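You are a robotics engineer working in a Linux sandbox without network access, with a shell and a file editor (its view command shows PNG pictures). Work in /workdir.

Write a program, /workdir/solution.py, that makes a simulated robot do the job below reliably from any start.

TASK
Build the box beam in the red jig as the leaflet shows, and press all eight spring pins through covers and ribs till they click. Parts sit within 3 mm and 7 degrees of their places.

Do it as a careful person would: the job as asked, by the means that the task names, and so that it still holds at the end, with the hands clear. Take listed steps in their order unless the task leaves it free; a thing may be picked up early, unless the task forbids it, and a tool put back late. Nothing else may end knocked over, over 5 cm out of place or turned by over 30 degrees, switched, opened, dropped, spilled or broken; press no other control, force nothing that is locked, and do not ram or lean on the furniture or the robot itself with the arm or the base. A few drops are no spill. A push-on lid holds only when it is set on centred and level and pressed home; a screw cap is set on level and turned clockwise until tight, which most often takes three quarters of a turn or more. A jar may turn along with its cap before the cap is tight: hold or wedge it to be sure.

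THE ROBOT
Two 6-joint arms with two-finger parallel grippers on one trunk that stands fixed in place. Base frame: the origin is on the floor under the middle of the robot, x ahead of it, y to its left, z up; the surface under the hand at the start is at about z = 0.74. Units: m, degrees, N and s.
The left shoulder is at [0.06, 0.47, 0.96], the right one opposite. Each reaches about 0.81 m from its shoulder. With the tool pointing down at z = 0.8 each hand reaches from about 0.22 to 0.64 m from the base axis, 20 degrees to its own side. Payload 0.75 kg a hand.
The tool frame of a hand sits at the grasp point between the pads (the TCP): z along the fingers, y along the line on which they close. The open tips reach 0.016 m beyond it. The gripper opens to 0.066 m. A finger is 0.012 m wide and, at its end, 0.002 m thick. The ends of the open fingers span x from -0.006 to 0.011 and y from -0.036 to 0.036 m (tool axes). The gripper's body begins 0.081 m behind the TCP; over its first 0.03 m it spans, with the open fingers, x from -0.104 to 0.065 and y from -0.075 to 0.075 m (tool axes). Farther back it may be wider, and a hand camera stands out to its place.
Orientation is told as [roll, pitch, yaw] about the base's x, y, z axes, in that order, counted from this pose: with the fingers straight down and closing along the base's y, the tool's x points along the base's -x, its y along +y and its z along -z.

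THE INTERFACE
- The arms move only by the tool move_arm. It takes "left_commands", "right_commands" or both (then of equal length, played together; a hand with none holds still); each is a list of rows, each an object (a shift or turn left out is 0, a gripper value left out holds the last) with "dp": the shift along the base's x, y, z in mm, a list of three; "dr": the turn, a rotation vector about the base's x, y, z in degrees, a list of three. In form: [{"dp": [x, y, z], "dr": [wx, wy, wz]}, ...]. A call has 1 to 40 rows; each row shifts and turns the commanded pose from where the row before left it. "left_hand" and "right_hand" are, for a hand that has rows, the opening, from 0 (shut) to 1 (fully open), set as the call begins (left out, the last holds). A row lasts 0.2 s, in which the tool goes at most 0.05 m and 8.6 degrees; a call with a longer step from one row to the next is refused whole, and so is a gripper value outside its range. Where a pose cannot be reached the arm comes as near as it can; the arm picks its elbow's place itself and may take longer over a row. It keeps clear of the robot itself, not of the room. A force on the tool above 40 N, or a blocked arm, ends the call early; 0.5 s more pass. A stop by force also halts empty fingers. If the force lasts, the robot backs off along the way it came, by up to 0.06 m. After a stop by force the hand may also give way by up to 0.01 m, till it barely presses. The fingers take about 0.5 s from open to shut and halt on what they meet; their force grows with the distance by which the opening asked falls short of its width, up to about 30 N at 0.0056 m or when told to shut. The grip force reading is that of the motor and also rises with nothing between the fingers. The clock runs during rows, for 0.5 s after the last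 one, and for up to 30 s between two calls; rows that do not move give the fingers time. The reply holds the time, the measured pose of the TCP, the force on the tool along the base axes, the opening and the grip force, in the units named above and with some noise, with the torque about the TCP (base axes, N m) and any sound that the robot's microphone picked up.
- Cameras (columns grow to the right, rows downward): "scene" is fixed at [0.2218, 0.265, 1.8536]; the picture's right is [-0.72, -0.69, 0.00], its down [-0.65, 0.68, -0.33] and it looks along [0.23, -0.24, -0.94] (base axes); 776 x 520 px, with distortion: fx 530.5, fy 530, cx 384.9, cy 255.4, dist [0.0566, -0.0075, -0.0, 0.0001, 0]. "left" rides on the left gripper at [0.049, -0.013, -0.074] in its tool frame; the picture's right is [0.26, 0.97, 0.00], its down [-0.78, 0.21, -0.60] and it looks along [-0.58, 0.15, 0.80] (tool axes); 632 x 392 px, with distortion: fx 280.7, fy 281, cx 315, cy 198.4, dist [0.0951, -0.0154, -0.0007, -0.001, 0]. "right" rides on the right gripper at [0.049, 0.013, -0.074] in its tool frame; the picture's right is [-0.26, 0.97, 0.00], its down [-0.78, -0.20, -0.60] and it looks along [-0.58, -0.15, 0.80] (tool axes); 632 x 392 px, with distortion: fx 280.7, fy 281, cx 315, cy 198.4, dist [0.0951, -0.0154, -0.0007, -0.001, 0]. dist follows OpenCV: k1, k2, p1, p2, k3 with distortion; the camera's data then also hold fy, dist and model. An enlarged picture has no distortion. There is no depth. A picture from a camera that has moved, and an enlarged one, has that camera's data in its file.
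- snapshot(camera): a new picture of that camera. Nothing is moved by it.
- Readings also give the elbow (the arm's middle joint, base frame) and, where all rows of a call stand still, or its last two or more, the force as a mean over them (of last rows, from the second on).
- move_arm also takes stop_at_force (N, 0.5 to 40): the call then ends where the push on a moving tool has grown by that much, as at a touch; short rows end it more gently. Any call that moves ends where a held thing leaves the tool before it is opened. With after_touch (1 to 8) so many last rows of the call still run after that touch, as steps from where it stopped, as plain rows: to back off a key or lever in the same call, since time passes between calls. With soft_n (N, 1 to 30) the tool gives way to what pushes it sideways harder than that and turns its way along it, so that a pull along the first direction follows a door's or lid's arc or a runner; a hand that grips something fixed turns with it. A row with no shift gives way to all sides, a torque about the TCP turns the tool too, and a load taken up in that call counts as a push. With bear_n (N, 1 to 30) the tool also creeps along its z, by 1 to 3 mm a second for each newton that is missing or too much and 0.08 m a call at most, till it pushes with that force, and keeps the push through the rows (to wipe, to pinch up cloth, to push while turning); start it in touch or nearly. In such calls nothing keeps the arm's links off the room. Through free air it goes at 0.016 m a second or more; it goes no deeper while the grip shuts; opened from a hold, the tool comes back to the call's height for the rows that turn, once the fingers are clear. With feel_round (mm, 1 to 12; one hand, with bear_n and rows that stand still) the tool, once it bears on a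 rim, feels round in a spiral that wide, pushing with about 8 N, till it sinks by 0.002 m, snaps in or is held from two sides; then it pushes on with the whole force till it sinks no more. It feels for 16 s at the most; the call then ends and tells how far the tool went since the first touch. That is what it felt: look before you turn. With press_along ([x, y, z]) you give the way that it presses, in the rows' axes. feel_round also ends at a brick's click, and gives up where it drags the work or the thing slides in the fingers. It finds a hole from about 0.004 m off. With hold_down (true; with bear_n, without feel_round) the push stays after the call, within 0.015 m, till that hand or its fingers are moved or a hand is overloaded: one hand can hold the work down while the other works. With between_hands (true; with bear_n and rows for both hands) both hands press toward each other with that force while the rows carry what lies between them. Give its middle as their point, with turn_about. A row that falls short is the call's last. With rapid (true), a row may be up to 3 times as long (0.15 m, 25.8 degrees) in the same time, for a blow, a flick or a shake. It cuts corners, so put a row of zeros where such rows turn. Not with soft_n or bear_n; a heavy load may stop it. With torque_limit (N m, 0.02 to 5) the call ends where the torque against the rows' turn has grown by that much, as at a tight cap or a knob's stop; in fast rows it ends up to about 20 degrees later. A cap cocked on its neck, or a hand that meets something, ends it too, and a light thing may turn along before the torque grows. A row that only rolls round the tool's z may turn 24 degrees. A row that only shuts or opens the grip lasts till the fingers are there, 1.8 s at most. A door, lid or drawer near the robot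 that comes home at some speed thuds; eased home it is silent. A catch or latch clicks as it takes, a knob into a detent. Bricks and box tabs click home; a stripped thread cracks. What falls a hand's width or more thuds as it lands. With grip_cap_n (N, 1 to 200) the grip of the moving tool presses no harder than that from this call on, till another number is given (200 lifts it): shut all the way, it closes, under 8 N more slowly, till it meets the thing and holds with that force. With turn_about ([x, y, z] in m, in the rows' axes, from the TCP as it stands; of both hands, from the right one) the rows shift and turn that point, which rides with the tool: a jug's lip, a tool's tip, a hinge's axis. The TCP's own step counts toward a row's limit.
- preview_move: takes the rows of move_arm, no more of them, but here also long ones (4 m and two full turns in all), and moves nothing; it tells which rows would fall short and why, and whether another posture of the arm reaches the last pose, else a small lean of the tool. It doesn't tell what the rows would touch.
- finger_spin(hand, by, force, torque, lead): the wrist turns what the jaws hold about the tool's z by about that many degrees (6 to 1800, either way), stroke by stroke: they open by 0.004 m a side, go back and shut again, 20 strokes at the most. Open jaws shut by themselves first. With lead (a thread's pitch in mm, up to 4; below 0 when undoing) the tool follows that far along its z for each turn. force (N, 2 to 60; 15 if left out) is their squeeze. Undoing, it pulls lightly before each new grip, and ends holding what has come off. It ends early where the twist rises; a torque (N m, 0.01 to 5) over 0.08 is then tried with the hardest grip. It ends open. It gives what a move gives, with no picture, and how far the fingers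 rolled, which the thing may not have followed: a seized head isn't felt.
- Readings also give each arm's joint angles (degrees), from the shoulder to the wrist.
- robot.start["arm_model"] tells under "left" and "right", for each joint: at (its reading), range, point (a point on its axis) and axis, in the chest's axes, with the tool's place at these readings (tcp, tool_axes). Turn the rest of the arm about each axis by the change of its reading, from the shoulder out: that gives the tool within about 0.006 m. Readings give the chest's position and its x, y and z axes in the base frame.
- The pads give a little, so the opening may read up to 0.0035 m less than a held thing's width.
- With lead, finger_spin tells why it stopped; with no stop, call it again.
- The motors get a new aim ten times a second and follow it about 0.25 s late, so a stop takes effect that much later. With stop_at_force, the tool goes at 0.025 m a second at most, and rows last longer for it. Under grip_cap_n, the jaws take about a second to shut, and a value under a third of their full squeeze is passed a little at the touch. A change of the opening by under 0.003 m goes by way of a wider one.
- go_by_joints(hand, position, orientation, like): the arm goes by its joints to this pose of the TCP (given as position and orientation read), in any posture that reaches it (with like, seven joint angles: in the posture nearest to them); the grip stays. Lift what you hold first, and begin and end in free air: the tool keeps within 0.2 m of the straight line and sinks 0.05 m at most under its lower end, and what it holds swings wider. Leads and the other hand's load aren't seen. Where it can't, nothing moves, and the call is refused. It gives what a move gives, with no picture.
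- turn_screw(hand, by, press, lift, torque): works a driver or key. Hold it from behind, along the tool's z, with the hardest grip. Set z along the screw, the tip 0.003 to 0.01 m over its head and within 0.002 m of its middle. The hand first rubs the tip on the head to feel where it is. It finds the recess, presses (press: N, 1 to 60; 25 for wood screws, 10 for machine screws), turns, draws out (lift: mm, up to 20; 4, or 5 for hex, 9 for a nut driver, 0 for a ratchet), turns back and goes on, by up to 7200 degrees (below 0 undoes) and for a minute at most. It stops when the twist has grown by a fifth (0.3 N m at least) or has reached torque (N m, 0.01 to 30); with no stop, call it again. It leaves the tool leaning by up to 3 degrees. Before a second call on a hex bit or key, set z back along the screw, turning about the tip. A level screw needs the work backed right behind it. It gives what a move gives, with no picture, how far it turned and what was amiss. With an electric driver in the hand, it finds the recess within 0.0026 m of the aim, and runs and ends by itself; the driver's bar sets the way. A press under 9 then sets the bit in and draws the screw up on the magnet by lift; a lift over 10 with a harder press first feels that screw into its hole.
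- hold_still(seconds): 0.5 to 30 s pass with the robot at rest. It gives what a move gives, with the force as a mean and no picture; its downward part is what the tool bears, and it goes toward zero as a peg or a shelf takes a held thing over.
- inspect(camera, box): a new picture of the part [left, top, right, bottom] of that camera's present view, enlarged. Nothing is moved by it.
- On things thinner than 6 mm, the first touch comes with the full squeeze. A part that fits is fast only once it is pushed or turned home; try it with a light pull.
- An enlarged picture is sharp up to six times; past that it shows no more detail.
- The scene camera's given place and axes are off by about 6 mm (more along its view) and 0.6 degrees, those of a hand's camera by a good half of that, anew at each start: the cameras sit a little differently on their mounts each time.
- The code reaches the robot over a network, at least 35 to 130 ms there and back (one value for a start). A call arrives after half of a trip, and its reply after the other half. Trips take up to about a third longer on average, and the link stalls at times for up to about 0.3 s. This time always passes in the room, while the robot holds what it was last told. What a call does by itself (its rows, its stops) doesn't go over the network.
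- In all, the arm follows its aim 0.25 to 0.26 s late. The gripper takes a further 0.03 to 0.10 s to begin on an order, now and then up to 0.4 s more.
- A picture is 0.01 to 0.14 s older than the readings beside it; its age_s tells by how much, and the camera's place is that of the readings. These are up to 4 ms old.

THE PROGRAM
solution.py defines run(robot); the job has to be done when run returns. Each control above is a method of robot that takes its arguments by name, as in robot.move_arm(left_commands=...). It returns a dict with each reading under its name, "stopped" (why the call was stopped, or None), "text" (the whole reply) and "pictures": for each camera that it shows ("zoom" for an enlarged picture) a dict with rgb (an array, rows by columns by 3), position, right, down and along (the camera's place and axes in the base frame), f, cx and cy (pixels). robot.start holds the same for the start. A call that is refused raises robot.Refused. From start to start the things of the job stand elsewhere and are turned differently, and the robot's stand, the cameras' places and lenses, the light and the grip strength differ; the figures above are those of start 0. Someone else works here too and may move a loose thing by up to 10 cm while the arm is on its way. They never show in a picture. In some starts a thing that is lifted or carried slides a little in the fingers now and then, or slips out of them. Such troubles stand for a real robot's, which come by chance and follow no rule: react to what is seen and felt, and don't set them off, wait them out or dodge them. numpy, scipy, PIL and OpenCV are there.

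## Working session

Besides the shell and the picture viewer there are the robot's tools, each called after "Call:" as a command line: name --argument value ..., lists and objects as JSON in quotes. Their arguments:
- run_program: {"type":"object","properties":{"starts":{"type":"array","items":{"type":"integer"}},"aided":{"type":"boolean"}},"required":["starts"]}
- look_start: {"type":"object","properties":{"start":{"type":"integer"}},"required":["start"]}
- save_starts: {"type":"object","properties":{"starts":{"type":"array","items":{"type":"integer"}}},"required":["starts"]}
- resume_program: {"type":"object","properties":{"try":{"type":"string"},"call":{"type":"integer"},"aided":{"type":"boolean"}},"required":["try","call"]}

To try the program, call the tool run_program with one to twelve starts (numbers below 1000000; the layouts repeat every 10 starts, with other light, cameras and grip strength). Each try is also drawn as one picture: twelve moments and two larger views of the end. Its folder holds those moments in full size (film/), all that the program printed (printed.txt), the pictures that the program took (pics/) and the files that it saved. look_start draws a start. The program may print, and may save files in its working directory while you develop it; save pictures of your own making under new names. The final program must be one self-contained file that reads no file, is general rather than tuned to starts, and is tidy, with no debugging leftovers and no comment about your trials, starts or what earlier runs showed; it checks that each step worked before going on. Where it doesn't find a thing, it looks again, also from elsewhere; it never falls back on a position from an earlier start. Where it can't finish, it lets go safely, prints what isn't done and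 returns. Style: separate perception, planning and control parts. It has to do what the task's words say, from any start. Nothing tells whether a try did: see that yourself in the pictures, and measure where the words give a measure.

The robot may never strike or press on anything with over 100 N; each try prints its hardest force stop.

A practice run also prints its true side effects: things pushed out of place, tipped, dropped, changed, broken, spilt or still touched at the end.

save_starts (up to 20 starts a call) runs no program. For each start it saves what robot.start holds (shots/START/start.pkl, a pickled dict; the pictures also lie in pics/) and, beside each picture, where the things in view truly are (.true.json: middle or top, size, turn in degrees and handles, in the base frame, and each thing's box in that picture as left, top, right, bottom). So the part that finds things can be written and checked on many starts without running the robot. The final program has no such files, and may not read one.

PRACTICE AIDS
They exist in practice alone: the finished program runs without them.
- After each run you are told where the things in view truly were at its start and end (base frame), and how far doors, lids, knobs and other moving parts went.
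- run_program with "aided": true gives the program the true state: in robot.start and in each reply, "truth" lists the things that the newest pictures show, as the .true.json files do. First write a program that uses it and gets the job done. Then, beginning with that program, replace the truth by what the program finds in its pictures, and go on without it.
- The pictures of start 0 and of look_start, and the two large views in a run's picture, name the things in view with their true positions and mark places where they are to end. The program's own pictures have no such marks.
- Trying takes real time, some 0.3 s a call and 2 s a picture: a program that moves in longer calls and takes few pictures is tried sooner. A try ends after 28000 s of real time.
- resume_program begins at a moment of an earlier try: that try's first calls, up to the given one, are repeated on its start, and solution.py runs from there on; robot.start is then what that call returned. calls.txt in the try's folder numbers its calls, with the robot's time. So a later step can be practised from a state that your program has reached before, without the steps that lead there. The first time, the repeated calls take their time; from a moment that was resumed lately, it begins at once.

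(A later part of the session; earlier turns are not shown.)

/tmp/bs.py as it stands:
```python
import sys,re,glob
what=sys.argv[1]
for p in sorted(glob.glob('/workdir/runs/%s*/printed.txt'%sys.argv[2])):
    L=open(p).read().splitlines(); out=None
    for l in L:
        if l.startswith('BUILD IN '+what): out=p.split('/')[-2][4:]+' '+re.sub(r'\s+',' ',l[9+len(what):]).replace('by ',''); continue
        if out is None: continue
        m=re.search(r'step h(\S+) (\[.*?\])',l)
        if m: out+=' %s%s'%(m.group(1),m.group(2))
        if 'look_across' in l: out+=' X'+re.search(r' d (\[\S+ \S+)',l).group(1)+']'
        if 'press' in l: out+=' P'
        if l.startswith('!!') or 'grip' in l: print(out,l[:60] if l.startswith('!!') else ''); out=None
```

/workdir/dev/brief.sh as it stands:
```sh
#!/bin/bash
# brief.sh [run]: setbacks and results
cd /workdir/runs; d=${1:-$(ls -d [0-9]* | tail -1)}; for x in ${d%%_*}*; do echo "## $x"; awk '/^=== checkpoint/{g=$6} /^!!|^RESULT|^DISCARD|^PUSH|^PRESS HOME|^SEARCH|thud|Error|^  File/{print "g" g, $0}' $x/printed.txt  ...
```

```bash
cd /workdir; dev/brief.sh; python3 /tmp/bs.py cover 041 | sed 's/ 4[45]\[[^]]*\]//g' | cut -c1-300
```

```text
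## 041_start50
g SEARCH ['rib']
g0) PUSH pin [635. 47. 747.] by left t43H way [10. -12. 0.]
g0) PUSH pin [637. 47. 746.] by left t43H way [10. -12. 0.]
g0) PUSH pin [644. 38. 747.] by left t49L way [18. 19. 0.]
g0) PUSH pin [646. 37. 746.] by left t49L way [15. 7. 0.]
g0) SEARCH ['rib']
g0) PUSH pin [656. 44. 747.] by left t49L way [16. 2. 0.]
g0) PUSH pin [656. 43. 746.] by left t49L way [4. -15. 0.]
g0) PUSH pin [661. 37. 746.] by left t49L way [7. 15. 0.]
g0) PUSH pin [637. -222. 746.] by right t22L way [-4. -16. 0.]
g0) PUSH pin [641. -219. 746.] by right t22H way [-8. -14. 0.]
g0) PUSH pin [639. -225. 746.] by right t22H way [-7. -15. 0.]
g0) SEARCH ['rib']
g2) !! [251] the rib is held up, 13 mm short
g8) !! [561] the cover has slid in the fingers
g17) !! [1085] no hand gets at the pin
g17) !! [1098] no hand gets at the pin
g17) !! [1108] no hand gets at the pin
g17) !! [1118] no hand gets at the pin
g17) !! [1128] no hand gets at the pin
g17) !! [1138] no hand gets at the pin
g17) !! [1148] no hand gets at the pin
g17) !! [1158] no hand gets at the pin
g17) RESULT 17 calls 1158 real 2086
## 041_start53
g18) RESULT 18 calls 915 real 1588
## 041_start54
g1) !! [94] the rib is held up, 13 mm short
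g2) !! [128] the left arm's move ended early: stopped in row 11 (left hand): the held thing left the tool
g2) SEARCH ['pin']
g6) !! [340] the baffle is held up, 15 mm short
g11) !! [681] the pin has slid in the fingers
g17) PUSH pin [509. -412. 746.] by right t12L way [-59. -0. 0.]
g18) RESULT 18 calls 973 real 1693
## 041_start57
g1) !! [114] the rib is held up, 14 mm short
g17) PUSH pin [782. -427. 746.] by right t43H way [-23. -12. 0.]
g17) PUSH pin [785. -430. 746.] by right t49L way [-23. -12. 0.]
g18) RESULT 18 calls 1199 real 1949
start50  [64. 0. 40.] left t37L bend 58 40[-0.5 -0.2 40.0] 34[1.1 0.8 36.1] 29[0.3 -0.3 28.7] 25[0.5 -0.7 25.7] 19[0.2 -0.3 18.8] 10[1.0 -1.2 12.7] 10[-1.1 -0.7 7.8] 6[-0.5 -0.8 6.3] 4[-3.3 -1.2 4.5] 2[-3.0 -1.7 3.7] 
start50  [64. 0. 40.] left t32L bend 57 40[-0.4 -0.3 41.1] 34[0.6 0.0 34.3] 29[0.7 -0.1 29.6] 25[0.0 -0.0 25.5] 19[1.3 0.1 20.1] 10[0.3 -1.3 11.6] 10[-0.3 -0.7 8.5] 6[-1.0 -0.8 5.2] 4[-3.5 -1.0 2.9] 2[-3.4 -1.2 2.8] 
start50  [64. 0. 40.] left t32L bend 57 40[-0.3 -0.7 39.3] 34[0.0 -0.1 34.3] 29[-0.4 -0.2 28.9] 25[0.1 0.9 22.5] 19[0.3 0.4 20.6] !! [561] the cover has slid in the fingers
start50  [64. 0. 40.] left t44L bend 60 X[2.0 2.1] 40[-1.0 -0.4 40.2] 34[0.2 0.1 35.2] 29[0.5 0.1 28.3] 25[-0.3 1.4 24.1] 19[0.2 0.1 19.6] 10[0.6 -0.4 11.8] 10[-0.1 -0.3 8.1] 6[-0.7 0.0 5.6] 4[-3.5 -0.7 3.2] 2[-3.3 -1.0 3.2] 
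start50  [-64. 0. 40.] left t42L bend 40 40[-0.5 0.2 39.2] 34[0.0 0.8 35.5] 29[-0.8 0.2 28.3] 25[-0.9 0.6 25.2] 19[0.9 -0.1 19.6] 10[1.1 -1.5 12.4] 10[0.3 -1.6 10.5] 6[-0.4 -1.0 4.5] 4[-3.6 -1.8 3.9] 2[-3.7 -2.2 3.8] 
start50  [-64. 0. 40.] left t42L bend 40 40[1.2 -0.3 41.7] 34[-1.6 -0.7 32.9] 29[-0.7 0.1 28.1] 25[-0.1 -0.5 25.7] 19[-0.5 0.3 17.3] 10[0.0 -0.4 10.3] 6[0.1 -0.2 5.8] 4[-3.7 -1.6 4.4] 2[-3.5 -1.9 4.3] 
start50  [-64. 0. 40.] left t42L bend 40 40[-0.7 0.0 38.4] 34[-0.6 0.6 31.5] 29[-0.4 -0.1 28.4] 25[0.7 0.5 24.2] 19[1.6 0.2 21.5] 19[1.5 0.0 19.2] 10[0.8 -1.2 9.9] 6[1.2 -0.4 5.6] 4[-4.2 -2.4 4.4] 2[-4.0 -2.7 4.4] 
start53  [64. 0. 40.] left t25H bend 56 40[-0.4 0.6 39.4] 34[0.8 0.2 33.9] 29[-0.1 1.2 28.5] 25[-1.0 2.8 22.4] 19[-0.3 1.3 18.1] 10[-0.9 0.9 8.0] 6[-0.2 0.5 6.0] 4[-2.2 -0.6 3.7] 2[-2.1 -0.9 2.4] 
start53  [64. 0. 40.] left t32L bend 59 40[-0.3 0.5 39.8] 34[-0.8 0.3 32.4] 29[-2.1 0.9 26.2] 25[0.5 0.8 25.1] 19[0.2 0.9 19.3] 10[-0.5 -0.6 11.0] 6[-0.5 -0.2 5.2] 4[-3.3 0.2 2.0] 2[-3.1 -0.6 2.0] 
start53  [64. 0. 40.] left t32L bend 59 40[-0.7 0.1 39.2] 34[0.6 0.0 34.9] 29[0.5 -0.3 29.7] 25[0.6 0.2 26.1] 19[1.5 -0.0 20.7] 10[0.8 -0.4 10.7] 6[-0.1 0.1 6.2] 4[-3.0 0.1 3.2] 2[-2.9 -0.0 3.1] 
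start53  [-64. 0. 40.] right t42L bend 58 40[0.9 -0.1 39.5] 34[1.6 0.5 35.0] 29[0.2 -0.5 28.6] 25[0.3 -1.5 24.6] 19[-0.4 -0.8 19.2] 10[0.6 0.7 10.5] 6[-0.2 -0.0 5.0] 4[-2.8 0.5 4.1] 2[-2.8 0.5 2.6] 
start53  [-64. 0. 40.] right t37H bend 56 40[-0.1 -0.2 39.9] 34[0.6 -0.8 33.8] 29[-0.2 -1.0 28.0] 25[-1.4 -0.6 24.3] 19[-0.3 0.4 19.4] 10[0.9 -0.7 9.9] 6[0.7 0.5 6.6] 4[-3.4 0.8 5.1] 2[-2.9 1.3 2.9] 
start53  [-64. 0. 40.] right t37H bend 56 40[0.3 0.8 39.8] 34[1.1 0.8 35.0] 29[-0.6 0.3 27.1] 25[0.4 -0.3 24.4] 19[0.8 0.5 19.5] 10[0.6 0.8 10.6] 6[0.2 -0.1 5.9] 4[-2.9 0.5 4.8] 2[-2.6 1.1 2.8] 
start54  [64. 0. 40.] left t42H bend 50 40[0.6 0.0 41.4] 34[-0.0 -0.1 33.4] 29[-0.8 -0.1 28.4] 25[-0.2 0.1 25.1] 19[-0.8 -0.3 19.7] 10[1.6 0.3 10.7] 6[-0.0 -0.6 8.0] 6[-0.1 -0.0 5.4] 4[-2.2 -0.4 4.6] 2[-2.1 -0.9 3.9] 
start54  [64. 0. 40.] left t46H bend 53 40[-1.3 0.1 39.3] 34[-1.1 1.8 32.1] 29[0.4 0.4 29.2] 25[-0.2 1.1 25.1] 19[0.2 -0.1 18.2] 10[0.3 0.4 9.1] 6[0.8 0.2 7.1] 4[-2.4 0.8 3.4] 2[-2.2 -0.1 2.6] 
start54  [64. 0. 40.] left t46H bend 53 40[0.6 -0.4 40.0] 34[-0.1 -0.8 34.5] 29[0.3 -0.2 28.0] 25[0.3 -0.3 25.2] 19[-0.1 0.3 18.1] 10[1.9 -0.8 10.3] 6[-0.5 -0.5 5.3] 4[-2.3 -0.7 4.5] 2[-2.1 -1.0 2.6] 
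start54  [-64. 0. 40.] right t25L bend 59 40[-0.5 0.4 39.6] 34[-0.2 -0.3 33.6] 29[-0.3 -0.6 27.9] 25[-0.9 -1.3 24.9] 19[0.8 -0.2 19.4] 10[-0.9 0.7 9.6] 6[0.4 1.0 6.7] 4[-3.2 0.8 5.0] 2[-2.8 0.9 2.8] 
start54  [-64. 0. 40.] right t25L bend 59 40[0.2 -1.2 39.8] 34[0.4 0.6 34.6] 29[-1.1 0.7 28.4] 25[-1.3 0.0 24.1] 19[-1.1 -0.2 19.3] 10[-0.1 0.5 9.2] 6[0.6 1.1 6.3] 4[-2.9 0.9 4.2] 2[-3.0 1.2 2.3] 
start54  [-64. 0. 40.] right t25L bend 60 40[1.0 0.2 40.8] 34[0.5 -0.1 34.8] 29[0.2 -0.4 28.2] 25[-0.2 -1.0 24.9] 19[-0.9 -0.2 19.1] 10[-0.1 -0.3 9.0] 6[-0.1 0.0 7.8] 6[-1.0 -0.4 4.3] 4[-2.9 -0.2 3.1] 2[-2.7 0.5 2.3] 
start57  [64. 0. 40.] right t47L bend 34 40[0.0 -0.2 39.6] 34[-0.3 0.5 34.6] 29[-0.9 0.6 28.3] 25[-1.7 -0.7 23.5] 19[0.4 0.6 19.9] 10[-0.5 1.0 12.5] 10[-0.3 0.4 7.6] 6[0.7 0.1 7.5] 4[-2.9 1.0 2.6] 2[-2.7 1.5 2.5] 
start57  [64. 0. 40.] right t47L bend 34 40[0.1 -0.6 39.7] 34[0.7 -0.8 34.5] 29[0.0 -1.1 27.9] 25[-2.1 -0.8 22.5] 19[-0.2 -1.4 20.0] 10[0.6 1.1 8.2] 6[0.5 0.8 7.5] 4[-2.8 1.4 5.1] 2[-2.9 1.6 3.4] 
start57  [64. 0. 40.] right t47L bend 34 40[1.7 0.4 42.8] 40[1.2 -0.1 40.7] 34[0.8 1.0 37.0] 34[-0.4 0.6 33.5] 29[-1.0 0.9 28.8] 25[-1.4 -0.1 24.7] 19[-1.3 -0.1 18.6] 10[-0.4 1.5 8.9] 6[-0.6 1.0 5.0] 4[-3.1 1.5 3.3] 2[-3.0 1.8 3.3] 
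start57  [-64. 0. 40.] right t42H bend 56 40[0.0 0.3 40.0] 34[0.1 1.4 34.0] 29[-0.2 1.5 27.0] 25[-0.6 0.1 22.6] 19[-0.4 -0.1 17.1] 10[1.2 1.2 8.3] 6[1.6 0.7 8.5] 6[1.2 0.8 6.7] 4[-3.0 0.9 2.8] 2[-2.5 1.4 2.9] 
start57  [-64. 0. 40.] right t42H bend 57 40[-0.7 0.0 38.0] 34[1.3 -0.1 34.9] 29[0.7 1.1 28.5] 25[-0.0 -1.9 22.2] 19[0.8 -0.8 19.8] 10[1.2 -0.4 12.4] 10[-1.3 -0.9 6.0] 6[-0.7 0.7 6.1] 4[-2.8 0.8 4.6] 2[-2.7 1.3 3.2] 
start57  [-64. 0. 40.] right t41H bend 57 40[-0.6 0.9 39.1] 34[-0.1 -0.9 33.4] 29[1.3 -0.3 30.1] 25[-0.2 -0.7 26.5] 19[-1.6 -0.9 16.9] 10[0.6 -0.3 11.0] 6[0.6 0.1 7.7] 4[-3.1 -0.3 2.4] 2[-2.6 0.2 2.4] 
```

```bash
cd /workdir && wc -l src/* && cat src/i_job.py
```

```text
   212 src/a_geometry.py
   183 src/b_shapes.py
   285 src/c1_fitting.py
   218 src/c2_survey.py
   190 src/d_kinematics.py
   610 src/e_planning.py
   253 src/f_arm.py
   258 src/g_cell.py
   326 src/h_skills.py
   154 src/i_job.py
  2689 total


# ======================================================================================
# THE JOB
# ======================================================================================

GOALS = ([Goal(CHANNEL, np.eye(4), 13)]
         + [Goal(RIB, level_pose((x, 0, 2), yaw), 44) for x, yaw in ((33, 0), (95, 180), (-33, 180), (-95, 0))]
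         + [Goal(BAFFLE, pose((x, 0, 2)), 44) for x in (128, 0, -128)]
         + [Goal(COVER, pose((x, 0, 40)), 28) for x in (64, -64)]
         + [Goal(PIN, pose((half * x, y, 30.3)), 11.7) for half in (1, -1) for y in (-16.5, 16.5) for x in (94, 34)])
STEPS_PER_GOAL, SETBACKS_PER_GOAL = 70, 14
EASY_TAKING, HARD_TAKING = 5.0, 9.0


class Job:
    """Fills the goals in the leaflet's order. Each step is chosen afresh from what is known of the bench."""

    def __init__(self, robot):
        self.bench = Bench(robot)
        self.hands, self.models = Hands(self.bench), [arm.model for arm in self.bench.arms]
        self.at_hand = None

    def open_goals(self):
        return GOALS[len(self.bench.of(None, "set")):]

    def channel(self):
        """The channel's pose in the jig, which leaves it a little play."""
        seat = shifted(self.bench.of(JIG)[0].at, 10 * Z)
        for placed in self.bench.of(CHANNEL, "set"):
            at = max((placed.at @ twin for twin in CHANNEL.twins), key=lambda at: at[:3, 0] @ seat[:3, 0])
            return nudged(seat, np.clip(gap(seat, at), -CHANNEL_PLAY, CHANNEL_PLAY))
        return seat

    def goals_before(self, thing):
        return list(itertools.takewhile(lambda goal: goal.kind is not thing.kind, self.open_goals()))

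    def planner(self, thing):
        earlier = self.goals_before(thing)
        return Planner(self.models, self.open_goals()[len(earlier)], earlier, self.channel(),
                       self.bench.obstacles(thing), self.bench.table_edge)

    def must_move(self, thing):
        """Whether a part whose turn hasn't come is in the way, or would be hard to get at once the beam has grown."""
        bench, channel = self.bench, self.channel()
        shape, at = self.open_goals()[0].filled(channel)
        if thing.state == "perched" or Room([(thing.kind.shape, thing.at)]).clearance(shape, at, 2) < 2:
            return True
        built = [(other.kind.shape, other.at) for other in bench.of(None, "fixed", "set")]
        later = Room(built + [goal.filled(channel) for goal in self.goals_before(thing)])
        if thing.kind is BAFFLE or thing.failures + thing.pushes > 5:
            return False
        cost = taking_cost(self.models, thing.kind, thing.at, later, HARD_TAKING)
        return cost > HARD_TAKING or cost > EASY_TAKING and taking_cost(self.models, thing.kind, thing.at, bench.room(thing), cost) < cost - 2

    def take(self, things):
        """Picks up the easiest of these parts; if that is hard or has failed, it is pushed free. False if neither can be done."""
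        moves = [(self.planner(thing).from_table(thing.at, thing.failures), thing) for thing in things]
        moves.sort(key=lambda pair: pair[0].rank() + 2 * pair[1].failures if pair[0] else 99 + pair[1].failures)
        for move, thing in moves:
            self.at_hand = thing
            cost = move.taking_cost if move and thing.failures % 4 < 3 else np.inf
            push = (cost > EASY_TAKING if thing.state == "loose" else np.isinf(cost)) and freeing_push(
                self.models, thing.kind, thing.at, self.bench.room(thing), self.bench.table_edge,
                thing.failures % 3 + max(thing.pushes - 2, 0))
            if push and push.cost + 2 < cost:
                self.hands.push(thing, push)
            elif move:
                self.hands.pick_up(thing, move)
            if push or move:
                return True
        return False

    def deliver(self, arm):
        """Takes a held part to its goal, to the other hand, or to a better place on the table."""
        thing = self.at_hand = arm.load
        planner = self.planner(thing)
        move = planner.from_hand(arm.model, thing.held_grasp())
        if move is None:
            self.hands.discard(arm)
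            self.bench.survey()
        elif move.final:
            self.hands.build_in(arm, planner.goal, move.destination)
        elif move.taker:
            self.hands.hand_over(arm, move)
        else:
            self.hands.set_down(arm, move.destination)

    def advance(self):
        """Takes the next step toward the first open goal."""
        bench, goal = self.bench, self.open_goals()[0]
        home = goal.poses(self.channel())[0]
        for arm in bench.arms:
            if arm.load:
                return self.deliver(arm)
        for thing in bench.of(PIN, "perched"):
            if goal.kind is PIN and stands_in_hole(thing.at, home) and thing.failures % 4 < 3:
                self.at_hand = thing
                return self.hands.press_home(thing, home)
        for thing in bench.of(None, "perched", "loose"):
            if thing.kind is not goal.kind and self.must_move(thing) and self.take([thing]):
                return
        things = bench.of(goal.kind, "perched") or bench.of(goal.kind, "loose")
        if not things:
            raise Setback(f"no {goal.kind.name} is to be seen")
        if not self.take(things):
            raise Setback(f"no hand gets at the {goal.kind.name}")

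    def recover(self):
        """After a setback: gets the hands clear, and looks over the table again unless a part is still held."""
        if self.at_hand:
            self.at_hand.failures += 1
        for arm in self.bench.arms:
            if not arm.parked:
                self.hands.back_off(arm)
        if not self.bench.of(None, "held"):
            self.bench.survey()

    def fill(self, goal):
        """Works at a goal; tells whether it got filled."""
        step, setbacks = self.advance, 0
        for _ in range(STEPS_PER_GOAL):
            try:
                step()
                step = self.advance
            except (Setback, ValueError, cv2.error) as setback:
                print(setback)
                step, setbacks = self.recover, setbacks + 1
            if goal not in self.open_goals() or setbacks > SETBACKS_PER_GOAL:
                break
        return goal not in self.open_goals()

    def leave(self):
        """Lays down whatever is held, and takes the hands away."""
        for arm in self.bench.arms:
            if arm.load:
                self.hands.back_off(arm)
            if arm.load:
                self.hands.discard(arm)
        self.bench.park(*self.bench.arms)


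def run(robot):
    job = Job(robot)
    try:
        job.bench.take_stock()
        for goal in GOALS:
            if not job.fill(goal):
                break
        job.leave()
    except Setback as setback:
        print(setback)
    missing = [goal.kind.name for goal in job.open_goals()]
    print("Not done: " + ", ".join(missing) if missing else "The beam is built and all eight pins are home.")
```

```bash
cd /workdir && cat src/e_planning.py
```

```text
# ======================================================================================
# PLANNING: room for the hand, grasps, and ways from a part's place to its goal
# ======================================================================================

FULL_OPENING, EMPTY_WIDTH = 66.0, 0.45
PLATFORM = box_shape((-200, -620, 700), (190, 620, 835))
FREE_HEIGHT = TABLE + 100
HOVER = 35.0


@functools.lru_cache(maxsize=None)
def hand_shape(opening, side):
    """The room that a hand takes, in the tool's frame; all but the fingers have some to spare."""
    shape, half = Shape(), opening / 2
    sections = [(16, -3, 8, 0, 2.2), (-34, -19, 19, 3, 21), (-45, -22, 27, 3, 23), (-76, -27, 27, 3, 26)]
    for sign in (1, -1):
        rings = [[(x, sign * (half + y), z) for x, y in rectangle(*sides)] for z, *sides in sections]
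        shape.solids += [np.vstack(rings[:2]), np.vstack(rings[1:])]
    camera = -13 if side == "left" else 13
    for low, high in (((-32, -78, -110), (27, 78, -73)), ((-118, -28, -143), (-55, 28, -87)),
                      ((20, camera - 17, -100), (68, camera + 17, -66)), ((-58, -36, -235), (40, 36, -106))):
        shape.solid(rectangle(low[0], high[0], low[1], high[1]), 2, low[2], high[2])
    return shape


def hand_on_table(opening, side, tool):
    """The hand's shape, and the tool's pose lifted as far as the table would lift it."""
    hand = hand_shape(opening, side)
    return hand, shifted(tool, max(TABLE - carry(tool, hand.corners())[:, 2].min(), 0) * Z)


def depth_in(planes, points):
    """The least distance of the points from the convex solids; below zero inside."""
    if not len(planes) or not len(points):
        return np.inf
    return float((planes[..., :3] @ points.T.astype(np.float32) + planes[..., 3:]).max(1).min())


class Room:
    """What a hand may run into above the table: some shapes, each a (shape, pose)."""

    def __init__(self, things):
        self.things = [(shape, at, inverse(at), carry(at, shape.corners())) for shape, at in things]
        self.low = np.array([corners.min(0) for *_, corners in self.things]).reshape(-1, 3)
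        self.high = np.array([corners.max(0) for *_, corners in self.things]).reshape(-1, 3)

    def clearance(self, shape, at, enough=8.0):
        """How far a shape stays from everything, up to enough."""
        solids = [carry(at, solid) for solid in shape.solids]
        corners, back = np.vstack(solids), inverse(at)
        low, high = (np.array([extreme(solid, 0) for solid in solids]) for extreme in (np.min, np.max))
        meets = ((low[:, None] < self.high + enough) & (high[:, None] > self.low - enough)).all(2)
        least = enough
        for index in np.flatnonzero(meets.any(0)):
            other, there, from_there, _ = self.things[index]
            least = min(least, depth_in(other.planes(), carry(from_there, corners)),
                        depth_in(shape.planes()[meets[:, index]], carry(back @ there, other.ridges())))
        return least


def raised(model, tool, points, height):
    """The tool lifted till these points of it are at that height, and drawn in as far as the reach asks."""
    tool = shifted(tool, max(height - carry(tool, points)[:, 2].min(), 0) * Z)
    inward = -model.outward(tool)
    for _ in range(40):
        if model.joints(tool)[2] > model.linkage.crook + 19:
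            break
        tool = shifted(tool, 4 * inward)
    return tool


def stand_off(model, tool, carried, room, back=40.0):
    """The tool drawn back along its fingers, and lifted till all that it carries is clear: a place to look from."""
    tool = shifted(tool, -back * tool[:3, 2])
    for _ in range(20):
        tool = raised(model, shifted(tool, 5 * Z), np.zeros((1, 3)), 0)
        if all(room.clearance(shape, tool @ at, 15) >= 15 for shape, at in carried):
            break
    return tool


def straight(model, start, end, near):
    steps = int(np.linalg.norm(gap(start, end)) / 30) + 1
    return [model.joints(nudged(start, gap(start, end) * k / steps), near) for k in range(1, steps + 1)]


def plan_path(model, q, goal, carried, room):
    """Joint angles that lead to the goal: straight if it is near, else over the things. Carried: the (shape, pose) on the tool."""
    points = np.vstack([carry(at, shape.corners()) for shape, at in carried])
    start, end = model.tool(q), model.joints(goal)
    if np.linalg.norm(gap(start, goal)) < 100 and np.abs(end - q).max() < 30:
        path = straight(model, start, goal, q)
        if all(room.clearance(shape, model.tool(step) @ at, 12) >= 12 for step in path for shape, at in carried):
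            return path
    trials = []
    for height, draw in itertools.product((0, 30, 70, 130), (0, 60, 140)):
        ups = [raised(model, tool, points, FREE_HEIGHT + height) for tool in (start, goal)]
        ins = [shifted(up, draw * unit((model.linkage.shoulder - up[:3, 3]) * [1, 1, 0])) for up in ups]
        first, last = model.joints(ins[0], q), model.joints(ins[1], end)
        between = [model.tool(step) for step in np.linspace(first, last, int(np.abs(last - first).max() / 12) + 3)]
        least = min(min(carry(tool, points)[:, 2].min() - FREE_HEIGHT + 20 for tool in between),
                    min(room.clearance(shape, tool @ at, 25) - 15 for tool in between[1:-1] for shape, at in carried))
        path = straight(model, start, ups[0], q) + [first, last, model.joints(ups[1], end)]
        trials.append((least, path + straight(model, ups[1], goal, end)))
        if least > 9:
            break
    return max(trials, key=lambda trial: trial[0])[1]


def paced(path, top=38.0, gain=9.0):
    """Samples of a path of joint angles, one a row, that gather speed gently and slow down for corners; then a rest."""
    legs = np.diff(path, axis=0) * [10, 10, 9, 5, 5, 5]
    lengths = np.linalg.norm(legs, axis=1) + 1e-6
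    marks, real = np.r_[0, np.cumsum(lengths)], np.flatnonzero(lengths > 0.5)
    bends = np.linalg.norm(np.diff(legs[real] / lengths[real, None], axis=0), axis=1)
    corners, limits = np.r_[0, marks[real[1:]], marks[-1]], gain / np.r_[2, np.maximum(bends, gain / top), 2]
    along, speed = [0.0], 0.0
    while along[-1] < marks[-1]:
        speed = min(top, speed + gain, np.sqrt(limits ** 2 + 2 * gain * np.abs(corners - along[-1] - speed / 2)).min())
        along.append(along[-1] + speed)
    along = np.r_[along[1:], along[-1]] * marks[-1] / along[-1]
    return np.column_stack([np.interp(along, marks, angles) for angles in path.T])


def viewpoint(model, target, distance, tilt, swing, roll, high=0.0):
    """A tool pose whose camera faces the target, or has it high in its picture, over the fingers.

    The tool tilts away from the shoulder, is swung aside, and is rolled.
    """
    away = target - model.linkage.shoulder
    rotation = about_z(np.degrees(np.arctan2(away[1], away[0])) + swing) @ about_y(-tilt) @ POINTING_DOWN @ about_z(roll)
    camera = pose(rotation=rotation) @ inverse(model.fingers)
    tool = pose(target - distance * unit(camera[:3, 2] - high * camera[:3, 1]) - camera[:3, 3], rotation)
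    return raised(model, tool, hand_shape(FULL_OPENING, model.side).corners(), FREE_HEIGHT)


def best_view(model, target, distances, room, dislike):
    """The easiest free tool pose whose camera faces the target. Dislike gives a cost for the direction of the sight."""
    choices = []
    for distance, tilt, swing, roll in itertools.product(distances, range(0, 76, 15), range(-40, 41, 20), (-150, 150, 0)):
        tool = viewpoint(model, target, distance, tilt, swing, roll, 0.3)
        camera = tool @ inverse(model.fingers)
        sight = target - camera[:3, 3]
        if angle_between(sight, camera[:3, 2] - 0.3 * camera[:3, 1]) < 12 and sight[2] < -0.3 * distance:
            cost = model.strain(model.joints(tool)) + np.linalg.norm(sight) / 200 + dislike(unit(sight))
            choices.append((cost, len(choices), tool))
    hand = hand_shape(FULL_OPENING, model.side)
    return next((tool for cost, _, tool in sorted(choices) if cost < 9 and room.clearance(hand, tool, 40) >= 40), None)


class Grasp:
    """A pinch of a part: the tool's pose in the part's frame, the pinched point and the width between the pads.

    A grasp that isn't fine only serves to move the part to another place on the table.
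    The fingers may come up to the twist off square, and turn the part as they shut.
    """

    def __init__(self, tool, point, width, cost=0.0, fine=True, twist=0):
        self.tool, self.point, self.width = tool, np.array(point, float), width
        self.cost, self.fine, self.twist = cost, fine, twist

    def matches(self, width):
        return max(self.width - 4, EMPTY_WIDTH) < width < self.width + 3


def both_ways(*values):
    return [0] + [sign * value for value in values for sign in (1, -1)]


TILTS = both_ways(15, 25, 32, 37, 42, 47, 52, 58)


def fan(points, closing, up, width, floor, tilts=TILTS, **traits):
    """Pinches at some (point, cost), from above and tilted about the closing line, with the camera on either side.

    The fingers pass the point as far as they can while their lowest corner sinks no more than floor below it.
    """
    grasps = []
    for (point, cost), tilt, flip in itertools.product(points, tilts, (1, -1)):
        toward, slope = -turn(tilt * closing) @ up, np.radians(abs(tilt))
        across = np.cross(flip * closing, toward)
        depth = min((floor - 5.5 * np.sin(slope)) / np.cos(slope), 8.0)
        tool = pose(point + (depth - 16) * toward - 2.5 * across, np.c_[across, flip * closing, toward])
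        grasps.append(Grasp(tool, point, width, cost, **traits))
    return grasps


rough = functools.partial(fan, fine=False)


def side_on(grasps):
    """Adds a cost to those pinches in which the hand's camera would look along the part's z axis."""
    for grasp in grasps:
        grasp.cost += 1.5 * unit(carry(grasp.tool, (49, 0, -74)) - grasp.point)[2] ** 4
    return grasps


GRASPS = {
    CHANNEL: fan([((x, 0, 30), (x / 10) ** 2) for x in both_ways(10, 18)], Y, Z, 54, 12),
    RIB: fan([((0, y, 34), (y / 14) ** 2) for y in both_ways(8, 15)], X, Z, 18, 9, twist=15),
    BAFFLE: fan([((0, y, z), (y / 25) ** 2 + (z < 55) * 0.2) for y in both_ways(10, 19) for z in (57, 46)], X, Z, 2, 8),
    COVER: fan([((x, 0, 11), (x / 28) ** 2) for x in both_ways(15, 30, 45)], Y, Z, 15, 7, twist=46),
    PIN: side_on(fan([((0, 0, 29), 0), ((0, 0, 32), 0.5), ((0, 0, 23), 0.3)], Y, -X, 12, 5.4, twist=58)),
}
ROUGH_GRASPS = {
    RIB: rough([((0, y, 38.5), 1) for y in both_ways(6)], X, Z, 18, 9, TILTS[5:], twist=42)
    + rough([((3, y, z), 0.5) for y in both_ways(15) for z in (0.8, 37)], Z, X, 2, 8, twist=52)
    + rough([((-8, 0, 34), 3)], Y, Z, 60, 9)
    + rough([((2, 0, 37), 1)], Y, X, 49, 7.5)
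    + rough([((-8, 0, 16), 1)], Y, -X, 49, 9)
    + rough([((-8, 0, 12), 2)], Y, -Z, 49, 8)
    + rough([((0, y, 4), abs(y) / 10) for y in both_ways(12)], X, -Z, 18, 9, twist=15)
    + [grasp for up in (X, -X) for grasp in rough([((0, y, 19), 1) for y in both_ways(12)], Z, up, 38, 7.5)],
    BAFFLE: [grasp for up in (X, -X) for grasp in rough([((0, 0, 18), 1)], Y, up, 49, 1.5, TILTS[:5])]
    + rough([((0, y, 8), 1) for y in both_ways(12)], X, -Z, 2, 8)
    + [grasp for side in (1, -1) for grasp in rough([((0, 20 * side, z), 1) for z in (15, 35, 55)], X, side * Y, 2, 8)],
    COVER: rough([((x, 0, 1), 1 + (x / 28) ** 2) for x in both_ways(15, 30)], Y, -Z, 49, 8, twist=12),
    PIN: rough([((0, 0, 38), 2)], Y, -X, 14, 5.4, twist=36) + rough([((0, 0, 16), 2)], Y, -X, 12, 5.4, twist=36)
    + [grasp for side in (1, -1)
       for grasp in rough([((0, 1.5 * side, PIN_LENGTH / 2), 1.5)], Z, -X, PIN_LENGTH, 5.4, side * np.array(TILTS[1::2]))],
}
SPARES = (20, 12, 7)
TWISTS = {
    RIB: [(skew, 0) for skew in both_ways(15, 30, 42, 52)],
    COVER: [(skew, 0) for skew in both_ways(12, 24, 36, 46)],
    PIN: [(skew, roll) for roll in both_ways(14, 26, 36) for skew in both_ways(12, 24, 36, 48, 58) if abs(skew) < 30 or not roll],
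}


class Reach:
    """What each grasp of a part costs one arm at each of some poses. Crowding is looked into only when asked.

    With twists there is one pose, and the hand comes skewed about the upright and rolled about the part's z axis
    by each of these pairs of angles; the closing fingers then turn the part square.
    """

    def __init__(self, model, kind, grasps, poses, room, spares, lift=HOVER * Z, twists=((0, 0),), held=False):
        self.model, self.kind, self.grasps, self.room, self.spares, self.held = model, kind, grasps, room, spares, held
        self.poses, self.twists = np.repeat(poses, len(twists), 0), np.tile(twists, (len(poses), 1))
        self.tools = self.poses[:, None] @ np.array([grasp.tool for grasp in grasps])
        pivots = carry(poses[0], [grasp.point for grasp in grasps])
        for place in np.flatnonzero(self.twists.any(1)):
            rotation = about_z(self.twists[place, 0]) @ turn(self.twists[place, 1] * poses[0][:3, 2])
            self.tools[place, :, :3] = rotation @ self.tools[place, :, :3]
            self.tools[place, :, :3, 3] += pivots - pivots @ rotation.T
        lifted = pose(lift) @ self.tools
        self.cost = (model.strain(model.joints(self.tools)) + model.strain(model.joints(lifted))) / 2
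        self.cost += ((self.twists != 0) + (self.twists / [24, 15]) ** 2).sum(1, keepdims=True)
        self.cost[np.abs(self.twists).max(1, keepdims=True) > [grasp.twist for grasp in grasps]] = np.inf
        self.cost += (np.maximum(np.degrees(np.arccos(-self.tools[..., 2, 2].clip(-1, 1))) - 52, 0) / 8) ** 2
        floor = TABLE - 2 - 3 * held - np.abs(self.twists[:, 1:]) / 25
        for width in {grasp.width for grasp in grasps}:
            lowest = (self.tools[..., 2, :3] @ hand_shape(width, model.side).corners().T).min(-1) + self.tools[..., 2, 3]
            self.cost[(lowest < floor) & [grasp.width == width for grasp in grasps]] = np.inf
        self.own, self.fine = np.array([grasp.cost for grasp in grasps]), np.array([grasp.fine for grasp in grasps])
        self.openings = {}

    def check(self, place, index):
        """Adds the cost of crowding and picks the opening; tells whether that had been done before."""
        if (place, index) in self.openings:
            return True
        own, tool, choices = Room([(self.kind.shape, self.poses[place])] * (not self.held)), self.tools[place, index], []
        width, skewed, side = self.grasps[index].width, self.twists[place, 0] != 0, self.model.side
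        for rank, spare in enumerate((18, 26, 38, 54) if skewed else self.spares):
            opening = min(width + spare, FULL_OPENING)
            (hand, landed), least = hand_on_table(opening, side, tool), 5.0
            for above in (shifted(landed, rise * Z) for rise in (0, 10, 24)):
                least = min(least, self.room.clearance(hand, above, 5.0))
                if least < 0.2 or own.clearance(hand, above, 3.0) < (1.7 if skewed else 0.8):
                    break
            else:
< truncated lines 274-362 >
...ot, one) and take.check(spot, two):
            return Move(total[spot], source, one, put.poses[spot])


def handed_move(source, give, take, goal, spot_costs, limit):
    """Holds the part out so that the other hand can take it in a grasp that suits the goal.

    From a rough grasp any fine one is a gain, even if it doesn't suit the goal.
    """
    meeting = np.full((len(give.grasps), len(take.grasps)), np.inf)
    for giving, taking in zip(give.cost + spot_costs[:, None], take.cost):
        meeting = np.minimum(meeting, giving[:, None] + taking)
    meeting[give.tools[0, :, :3, 2] @ take.tools[0, :, :3, 2].T > 0.3] = np.inf
    tried, detour = set(), np.where(source.fine, np.inf, 8)[:, None]
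    while True:
        total = meeting + (source.cost.min(0) + source.own / 2)[:, None] + np.minimum(goal.cost.min(0), detour) + goal.own
        one, two = np.unravel_index(total.argmin(), total.shape)
        if not total[one, two] < limit:
            return None
        if not (source.check_best(one) and goal.check_best(two)):
            continue
        spot = (give.cost[:, one] + take.cost[:, two] + spot_costs).argmin()
        opening = min(take.grasps[two].width + 16, FULL_OPENING)
        if (one, two) in tried:
            taking = Reach(take.model, take.kind, [take.grasps[two]], [take.poses[spot]], take.room, (16,))
            taking.openings[0, 0] = opening
            return Move(total[one, two], source, one, give.poses[spot], taker=Move(0, taking, 0, None))
        giver = Room([(hand_shape(min(give.grasps[one].width + 16, FULL_OPENING), give.model.side), give.tools[spot, one])])
        hand, tool = hand_shape(opening, take.model.side), take.tools[spot, two]
        least = 12
        for by in (0 * Z, -20 * tool[:3, 2], -45 * tool[:3, 2], 20 * give.tools[spot, one, :3, 2], 12 * Z, -12 * Z):
            least = min(least, giver.clearance(hand, shifted(tool, by), 12)) if least > 4 else 0
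        meeting[one, two] += ((12 - least) / 6) ** 2 if least > 4 else np.inf
        tried.add((one, two))


def meeting_spots(kind):
    """Poses in which a part can be held out between the arms, and a cost for not being upright."""
    ups = [up for up in itertools.product((0, 1, -1), repeat=3) if any(up)]
    leans = [turn(unit(np.cross(up, Z) + 1e-6 * X) * angle_between(up, Z)) for up in ups]
    spots = [shifted(pose(rotation=about_z(yaw) @ lean) @ pose(-kind.centre), (x, y, 920))
             for lean in leans for yaw in range(0, 360, 30) for x, y in ((340, 0), (400, 50), (400, -50))]
    return spots, np.array([0.7 * (spot[2, 2] < 0.9) + 3 * (kind is not BAFFLE) for spot in spots])


def pressing_move(models, at, room):
    """The best pinch of a standing pin's plunger in which the fingers' lowest corners bear on its collar."""
    collar, grasps, moves = PIN_COLLAR * Z, [], []
    for grasp in fan([(collar, 0)], Y, Z, 7, 0)[2:]:
        corner = min(([x, 0, 16] for x in (-2.5, 7.5)), key=lambda corner: grasp.tool[2, :3] @ corner)
        tool = shifted(grasp.tool, collar - carry(grasp.tool, corner))
        grasps.append(Grasp(tool, collar, 7, (angle_between(tool[:3, 2], -Z) / 40) ** 2))
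    for model in models:
        reach = Reach(model, PIN, grasps, [at @ level_pose((0, 0, 0), yaw) for yaw in range(0, 180, 12)], room, (14, 9), 15 * Z, held=True)
        index, cost = reach.easiest()
        if np.isfinite(cost):
            moves.append(Move(cost, reach, index, at))
            moves[-1].approach = inverse(at) @ reach.tools[reach.cost[:, index].argmin(), index]
    return min(moves, key=Move.rank, default=None)


class Push:
    """A push with shut fingers: the tool's pose at its beginning, its way, and where the part should end.

    Its cost includes that of taking the part afterwards.
    """

    def __init__(self, cost, side, approach, way, outcome):
        self.cost, self.side, self.approach, self.way, self.outcome = cost, side, approach, way, outcome


def pushed(kind, at, room, contact, way):
    """Where a part slides if a fingertip that touches it at a point goes a level way; None if it would jam."""
    inertia = (np.ptp(kind.shape.corners(), axis=0) ** 2).sum() / 16
    contact = carry(inverse(at), contact)
    for step in [way / 6] * 6:
        middle = kind.middle(at)
        lever = (carry(at, contact) - middle) * [1, 1, 0]
        slide = (inertia * step + lever * (lever @ step)) / (inertia + lever @ lever)
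        at = pose(middle + slide, turn(np.degrees(np.cross(lever, slide) / inertia))) @ shifted(at, -middle)
    asides = [0 * way] + [length * about_z(angle) @ unit(way) for length in (3, 7) for angle in (0, 45, -45, 90, -90)]
    return next((shifted(at, aside) for aside in asides if room.clearance(kind.shape, shifted(at, aside), 1) > -0.5), None)


def pushing_tools(model, contact):
    """Poses of the shut hand in which its fingertips are over a point, and as low as that point."""
    away = contact - model.linkage.shoulder
    rotations = np.array([about_z(np.degrees(np.arctan2(away[1], away[0])) + swing) @ about_y(-tilt) @ POINTING_DOWN @ about_z(roll)
                          for tilt in (0, 12, 22, 30, 37, 43, 49, 55) for swing in range(-60, 61, 15) if tilt or not swing
                          for roll in range(-150, 151, 30)])
    tips = hand_shape(0, model.side).solids[0][:4] @ rotations.transpose(0, 2, 1)
    return np.array([pose(contact - [*tip.mean(0)[:2], tip[:, 2].min()], rotation) for tip, rotation in zip(tips, rotations)])


def push_start(model, kind, at, room, contact, way):
    """The best pose of the shut hand beside a point of a part from which it can go that way, and its cost."""
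    hand, own, tools = hand_shape(0, model.side), Room([(kind.shape, at)]), pushing_tools(model, contact)
    costs = sum(model.strain(model.joints(pose(by) @ tools)) for by in (-8 * unit(way), way, HOVER * Z)) / 3
    costs[(tools[:, 2, :3] @ hand.corners().T).min(1) + tools[:, 2, 3] < TABLE] = np.inf
    choices = [(np.inf, 0, None)]
    for k in [k for k in np.argsort(costs + np.arange(len(tools)) / 400)[:90] if costs[k] < 9]:
        starts = (shifted(tools[k], -back * unit(way)) for back in (4, 6, 9, 13, 18))
        start = next((start for start in starts if all(own.clearance(hand, shifted(start, rise * Z), 2) > 1.2 for rise in (0, 8, 20))), None)
        if start is None:
            continue
        least, strain = 4, model.strain(model.joints(np.array([shifted(start, by) for by in (-2 * Z, HOVER * Z, way + 4 * unit(way))])))
        for by in (0 * Z, 8 * Z, 20 * Z, way / 2, way, way + 8 * Z):
            least = min(least, room.clearance(hand, shifted(start, by), 4)) if least > 0.5 else 0
        if least > 0.5 and np.isfinite(strain).all():
            choices.append((strain.mean() / 2 + (4 - least) ** 2 / 4, k, start))
            if least > 3 or len(choices) > 8:
                break
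    cost, _, start = min(choices)
    return cost, start


def freeing_push(models, kind, at, room, table_edge, tried=0):
    """A push that leaves a part where it can be taken well. After some have been tried, others are chosen."""
    corners = carry(at, kind.shape.corners())
    outline = np.insert(cv2.convexHull(corners[:, :2].astype(np.float32))[:, 0], 2, corners[:, 2].min(), axis=1)
    contacts, options, pushes = [], [], []
    for a, b in zip(outline, np.roll(outline, -1, 0)):
        for contact in np.linspace(a, b, int(np.linalg.norm(b - a) / 10) + 3)[1:-1]:
            if all(np.linalg.norm(contact - other) > 0.12 * np.ptp(outline, axis=0).max() for other, _ in contacts):
                contacts.append((contact, unit(np.cross(Z, b - a))))
    for (contact, inward), swing in itertools.product(contacts, (0, 25, -25)):
        outcomes = []
        for length in (12, 22, 35, 55):
            way = length * about_z(swing) @ inward
            outcome = pushed(kind, at, room, contact, way)
            if outcome is None or abs(gap(at, outcome)[5]) > 65 or kind.middle(outcome)[0] < table_edge + 40:
                break
            sources = takings(models, kind, outcome, room, twisted=False)
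            ease = min(min((source.cost + source.own).min() for source in sources), 14)
            outcomes.append((ease - room.clearance(kind.shape, outcome, 20) / 4 + length / 30 + abs(swing) / 40, length, way, outcome))
        options += [(score, len(options), contact, way, outcome) for score, _, way, outcome in sorted(outcomes)[:1]]
    for _, _, contact, way, outcome in sorted(options):
        for model, height in itertools.product(models, (1.5, 6)[:1 + (np.ptp(corners[:, 2]) > 10)]):
            cost, start = push_start(model, kind, at, room, contact + height * Z, way)
            if start is not None:
                cost += min(taking_cost(models, kind, outcome, room, 14), 14)
                pushes.append(Push(cost, model.side, inverse(at) @ start, way + 4 * unit(way), outcome))
                break
        if len(pushes) >= 8 + tried or sum(push.cost < 3 for push in pushes) > tried:
            break
    return sorted(pushes, key=lambda push: push.cost)[tried % len(pushes)] if pushes else None


def free_table(room, nearest):
    """Places on the near part of the table, from that x on, and how far each lies from the things round it."""
    places = np.array([(x, y) for x in np.arange(nearest, 520, 22) for y in range(-396, 397, 22)])
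    free = np.full(len(places), 200.0)
    for shape, _, _, corners in room.things:
        if shape is not PLATFORM:
            outline = cv2.convexHull(corners[:, :2].astype(np.float32))
            free = np.minimum(free, [-cv2.pointPolygonTest(outline, tuple(place), True) for place in places])
    return places, free


def table_spots(kind, room, table_edge):
    """Poses in which a part can be set down on free table, and a cost for being near other things."""
    radius = np.linalg.norm(carry(kind.rests[0], kind.shape.corners())[:, :2], axis=1).max()
    places, free = free_table(room, table_edge + radius + 15)
    costs = (np.maximum(radius + 45 - free, 0) / 30) ** 2 + (places[:, 0] < table_edge + radius + 30) * 0.2
    chosen = []
    for k in np.argsort(costs + np.abs(places[:, 1]) / 300):
        if free[k] > 0.7 * radius + 12 and all(np.linalg.norm(places[k] - places[j]) > 30 for j in chosen):
            chosen.append(k)
    spots = [(level_pose((*places[k], TABLE), yaw) @ kind.rests[0], costs[k], free[k] > radius + 10)
             for k in chosen[:36] for yaw in range(0, 360 // len(kind.twins), 18)]
    spots = [(at, cost) for at, cost, roomy in spots if roomy or room.clearance(kind.shape, at, 10) >= 10]
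    return [at for at, _ in spots], np.array([cost for _, cost in spots])


def dropping_tool(model, room, table_edge):
    """The hand pointing down, with its fingertips just over the freest part of the table that it reaches with ease."""
    places, free = free_table(room, table_edge + 60)
    tools = np.array([pose((*place, TABLE + 17), POINTING_DOWN) for place in places])
    strain = model.strain(model.joints(pose(50 * Z) @ tools))
    return tools[np.argmin(strain - np.minimum(free, places[:, 0] - table_edge - 30).clip(None, 90) / 10)]


def stands_in_hole(at, home):
    return np.linalg.norm((at - home)[:2, 3]) < 3 and at[2, 3] - home[2, 3] < 11 and angle_between(at[:3, 2], Z) < 12


class Goal:
    """A part's place in the beam: the poses that fill it, and how far above them the part first meets the rest."""

    def __init__(self, kind, in_channel, rise):
        self.kind, self.in_channel, self.rise = kind, in_channel, rise

    def filled(self, channel):
        return self.kind.shape, channel @ self.in_channel

    def poses(self, channel):
        turns = [level_pose((0, 0, 0), yaw) for yaw in range(0, 360, 12)] if self.kind is PIN else self.kind.twins
        return [channel @ self.in_channel @ twin for twin in turns]


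class Planner:
    """Finds the first carry of the cheapest way that takes a part to its goal.

    If other goals come first, the part is laid ready for the time when their parts are in the room too.
    """

    def __init__(self, models, goal, earlier_goals, channel, shapes, table_edge):
        self.models, self.goal, self.kind, self.table_edge = models, goal, goal.kind, table_edge
        self.room, self.later_room = Room(shapes), Room(shapes + [other.filled(channel) for other in earlier_goals])
        self.poses, self.due = goal.poses(channel), not earlier_goals
        self.ends = [self.end(model, GRASPS[self.kind]) for model in models]

    def end(self, model, grasps, held=False):
        """The grasps at the goal. A cover is rolled toward the far wall there, which takes more reach."""
        lift = (self.goal.rise + 12) * Z + 18 * X * (self.kind is COVER)
        return Reach(model, self.kind, grasps, self.poses, self.later_room, (4,), lift, held=held)

    def from_table(self, at, failures):
        sources = takings(self.models, self.kind, at, self.room, failures)
        moves = [direct_move(source, self.end(source.model, source.grasps)) for source in sources * self.due]
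        return self.best(sources, list(filter(None, moves)))

    def from_hand(self, model, grasp):
        source = Reach(model, self.kind, [grasp], self.poses[:1], self.room, (4,), held=True)
        source.cost[:], source.openings[0, 0] = 0, None
        move = self.due and direct_move(source, self.end(model, [grasp], held=True))
        return move if move and move.cost < 8 else self.best([source], [move] if move else [])

    def best(self, sources, moves):
        """The best of these moves, and of those that lead to the goal by way of the table or of the other hand."""
        def limit():
            return min([move.rank() for move in moves], default=60)

        sources = [source for source in sources if np.isfinite(source.easiest()[1])]
        if sources and self.kind is not BAFFLE and limit() > 0.3:
            poses, costs = table_spots(self.kind, self.later_room, self.table_edge)
            takes = [(Reach(end.model, self.kind, end.grasps, poses, self.later_room, (20,)), end)
                     for end in self.ends if poses and np.isfinite(end.cost).any()]
            for source in sources * bool(takes):
                put = Reach(source.model, self.kind, source.grasps, poses, self.room, (20,), held=source.held)
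                for take, end in takes:
                    moves += filter(None, [staged_move(source, put, take, end, costs, limit())])
        if self.kind in (RIB, BAFFLE, COVER) and limit() > (0.3 if self.kind is BAFFLE else 6):
            poses, costs = meeting_spots(self.kind)
            for source, end in itertools.product(sources, self.ends):
                if end.model is not source.model:
                    give, take = (Reach(reach.model, self.kind, reach.grasps, poses, Room([]), (20,), 0 * Z) for reach in (source, end))
                    moves += filter(None, [handed_move(source, give, take, end, costs, limit())])
        return min(moves, key=Move.rank, default=None)
```

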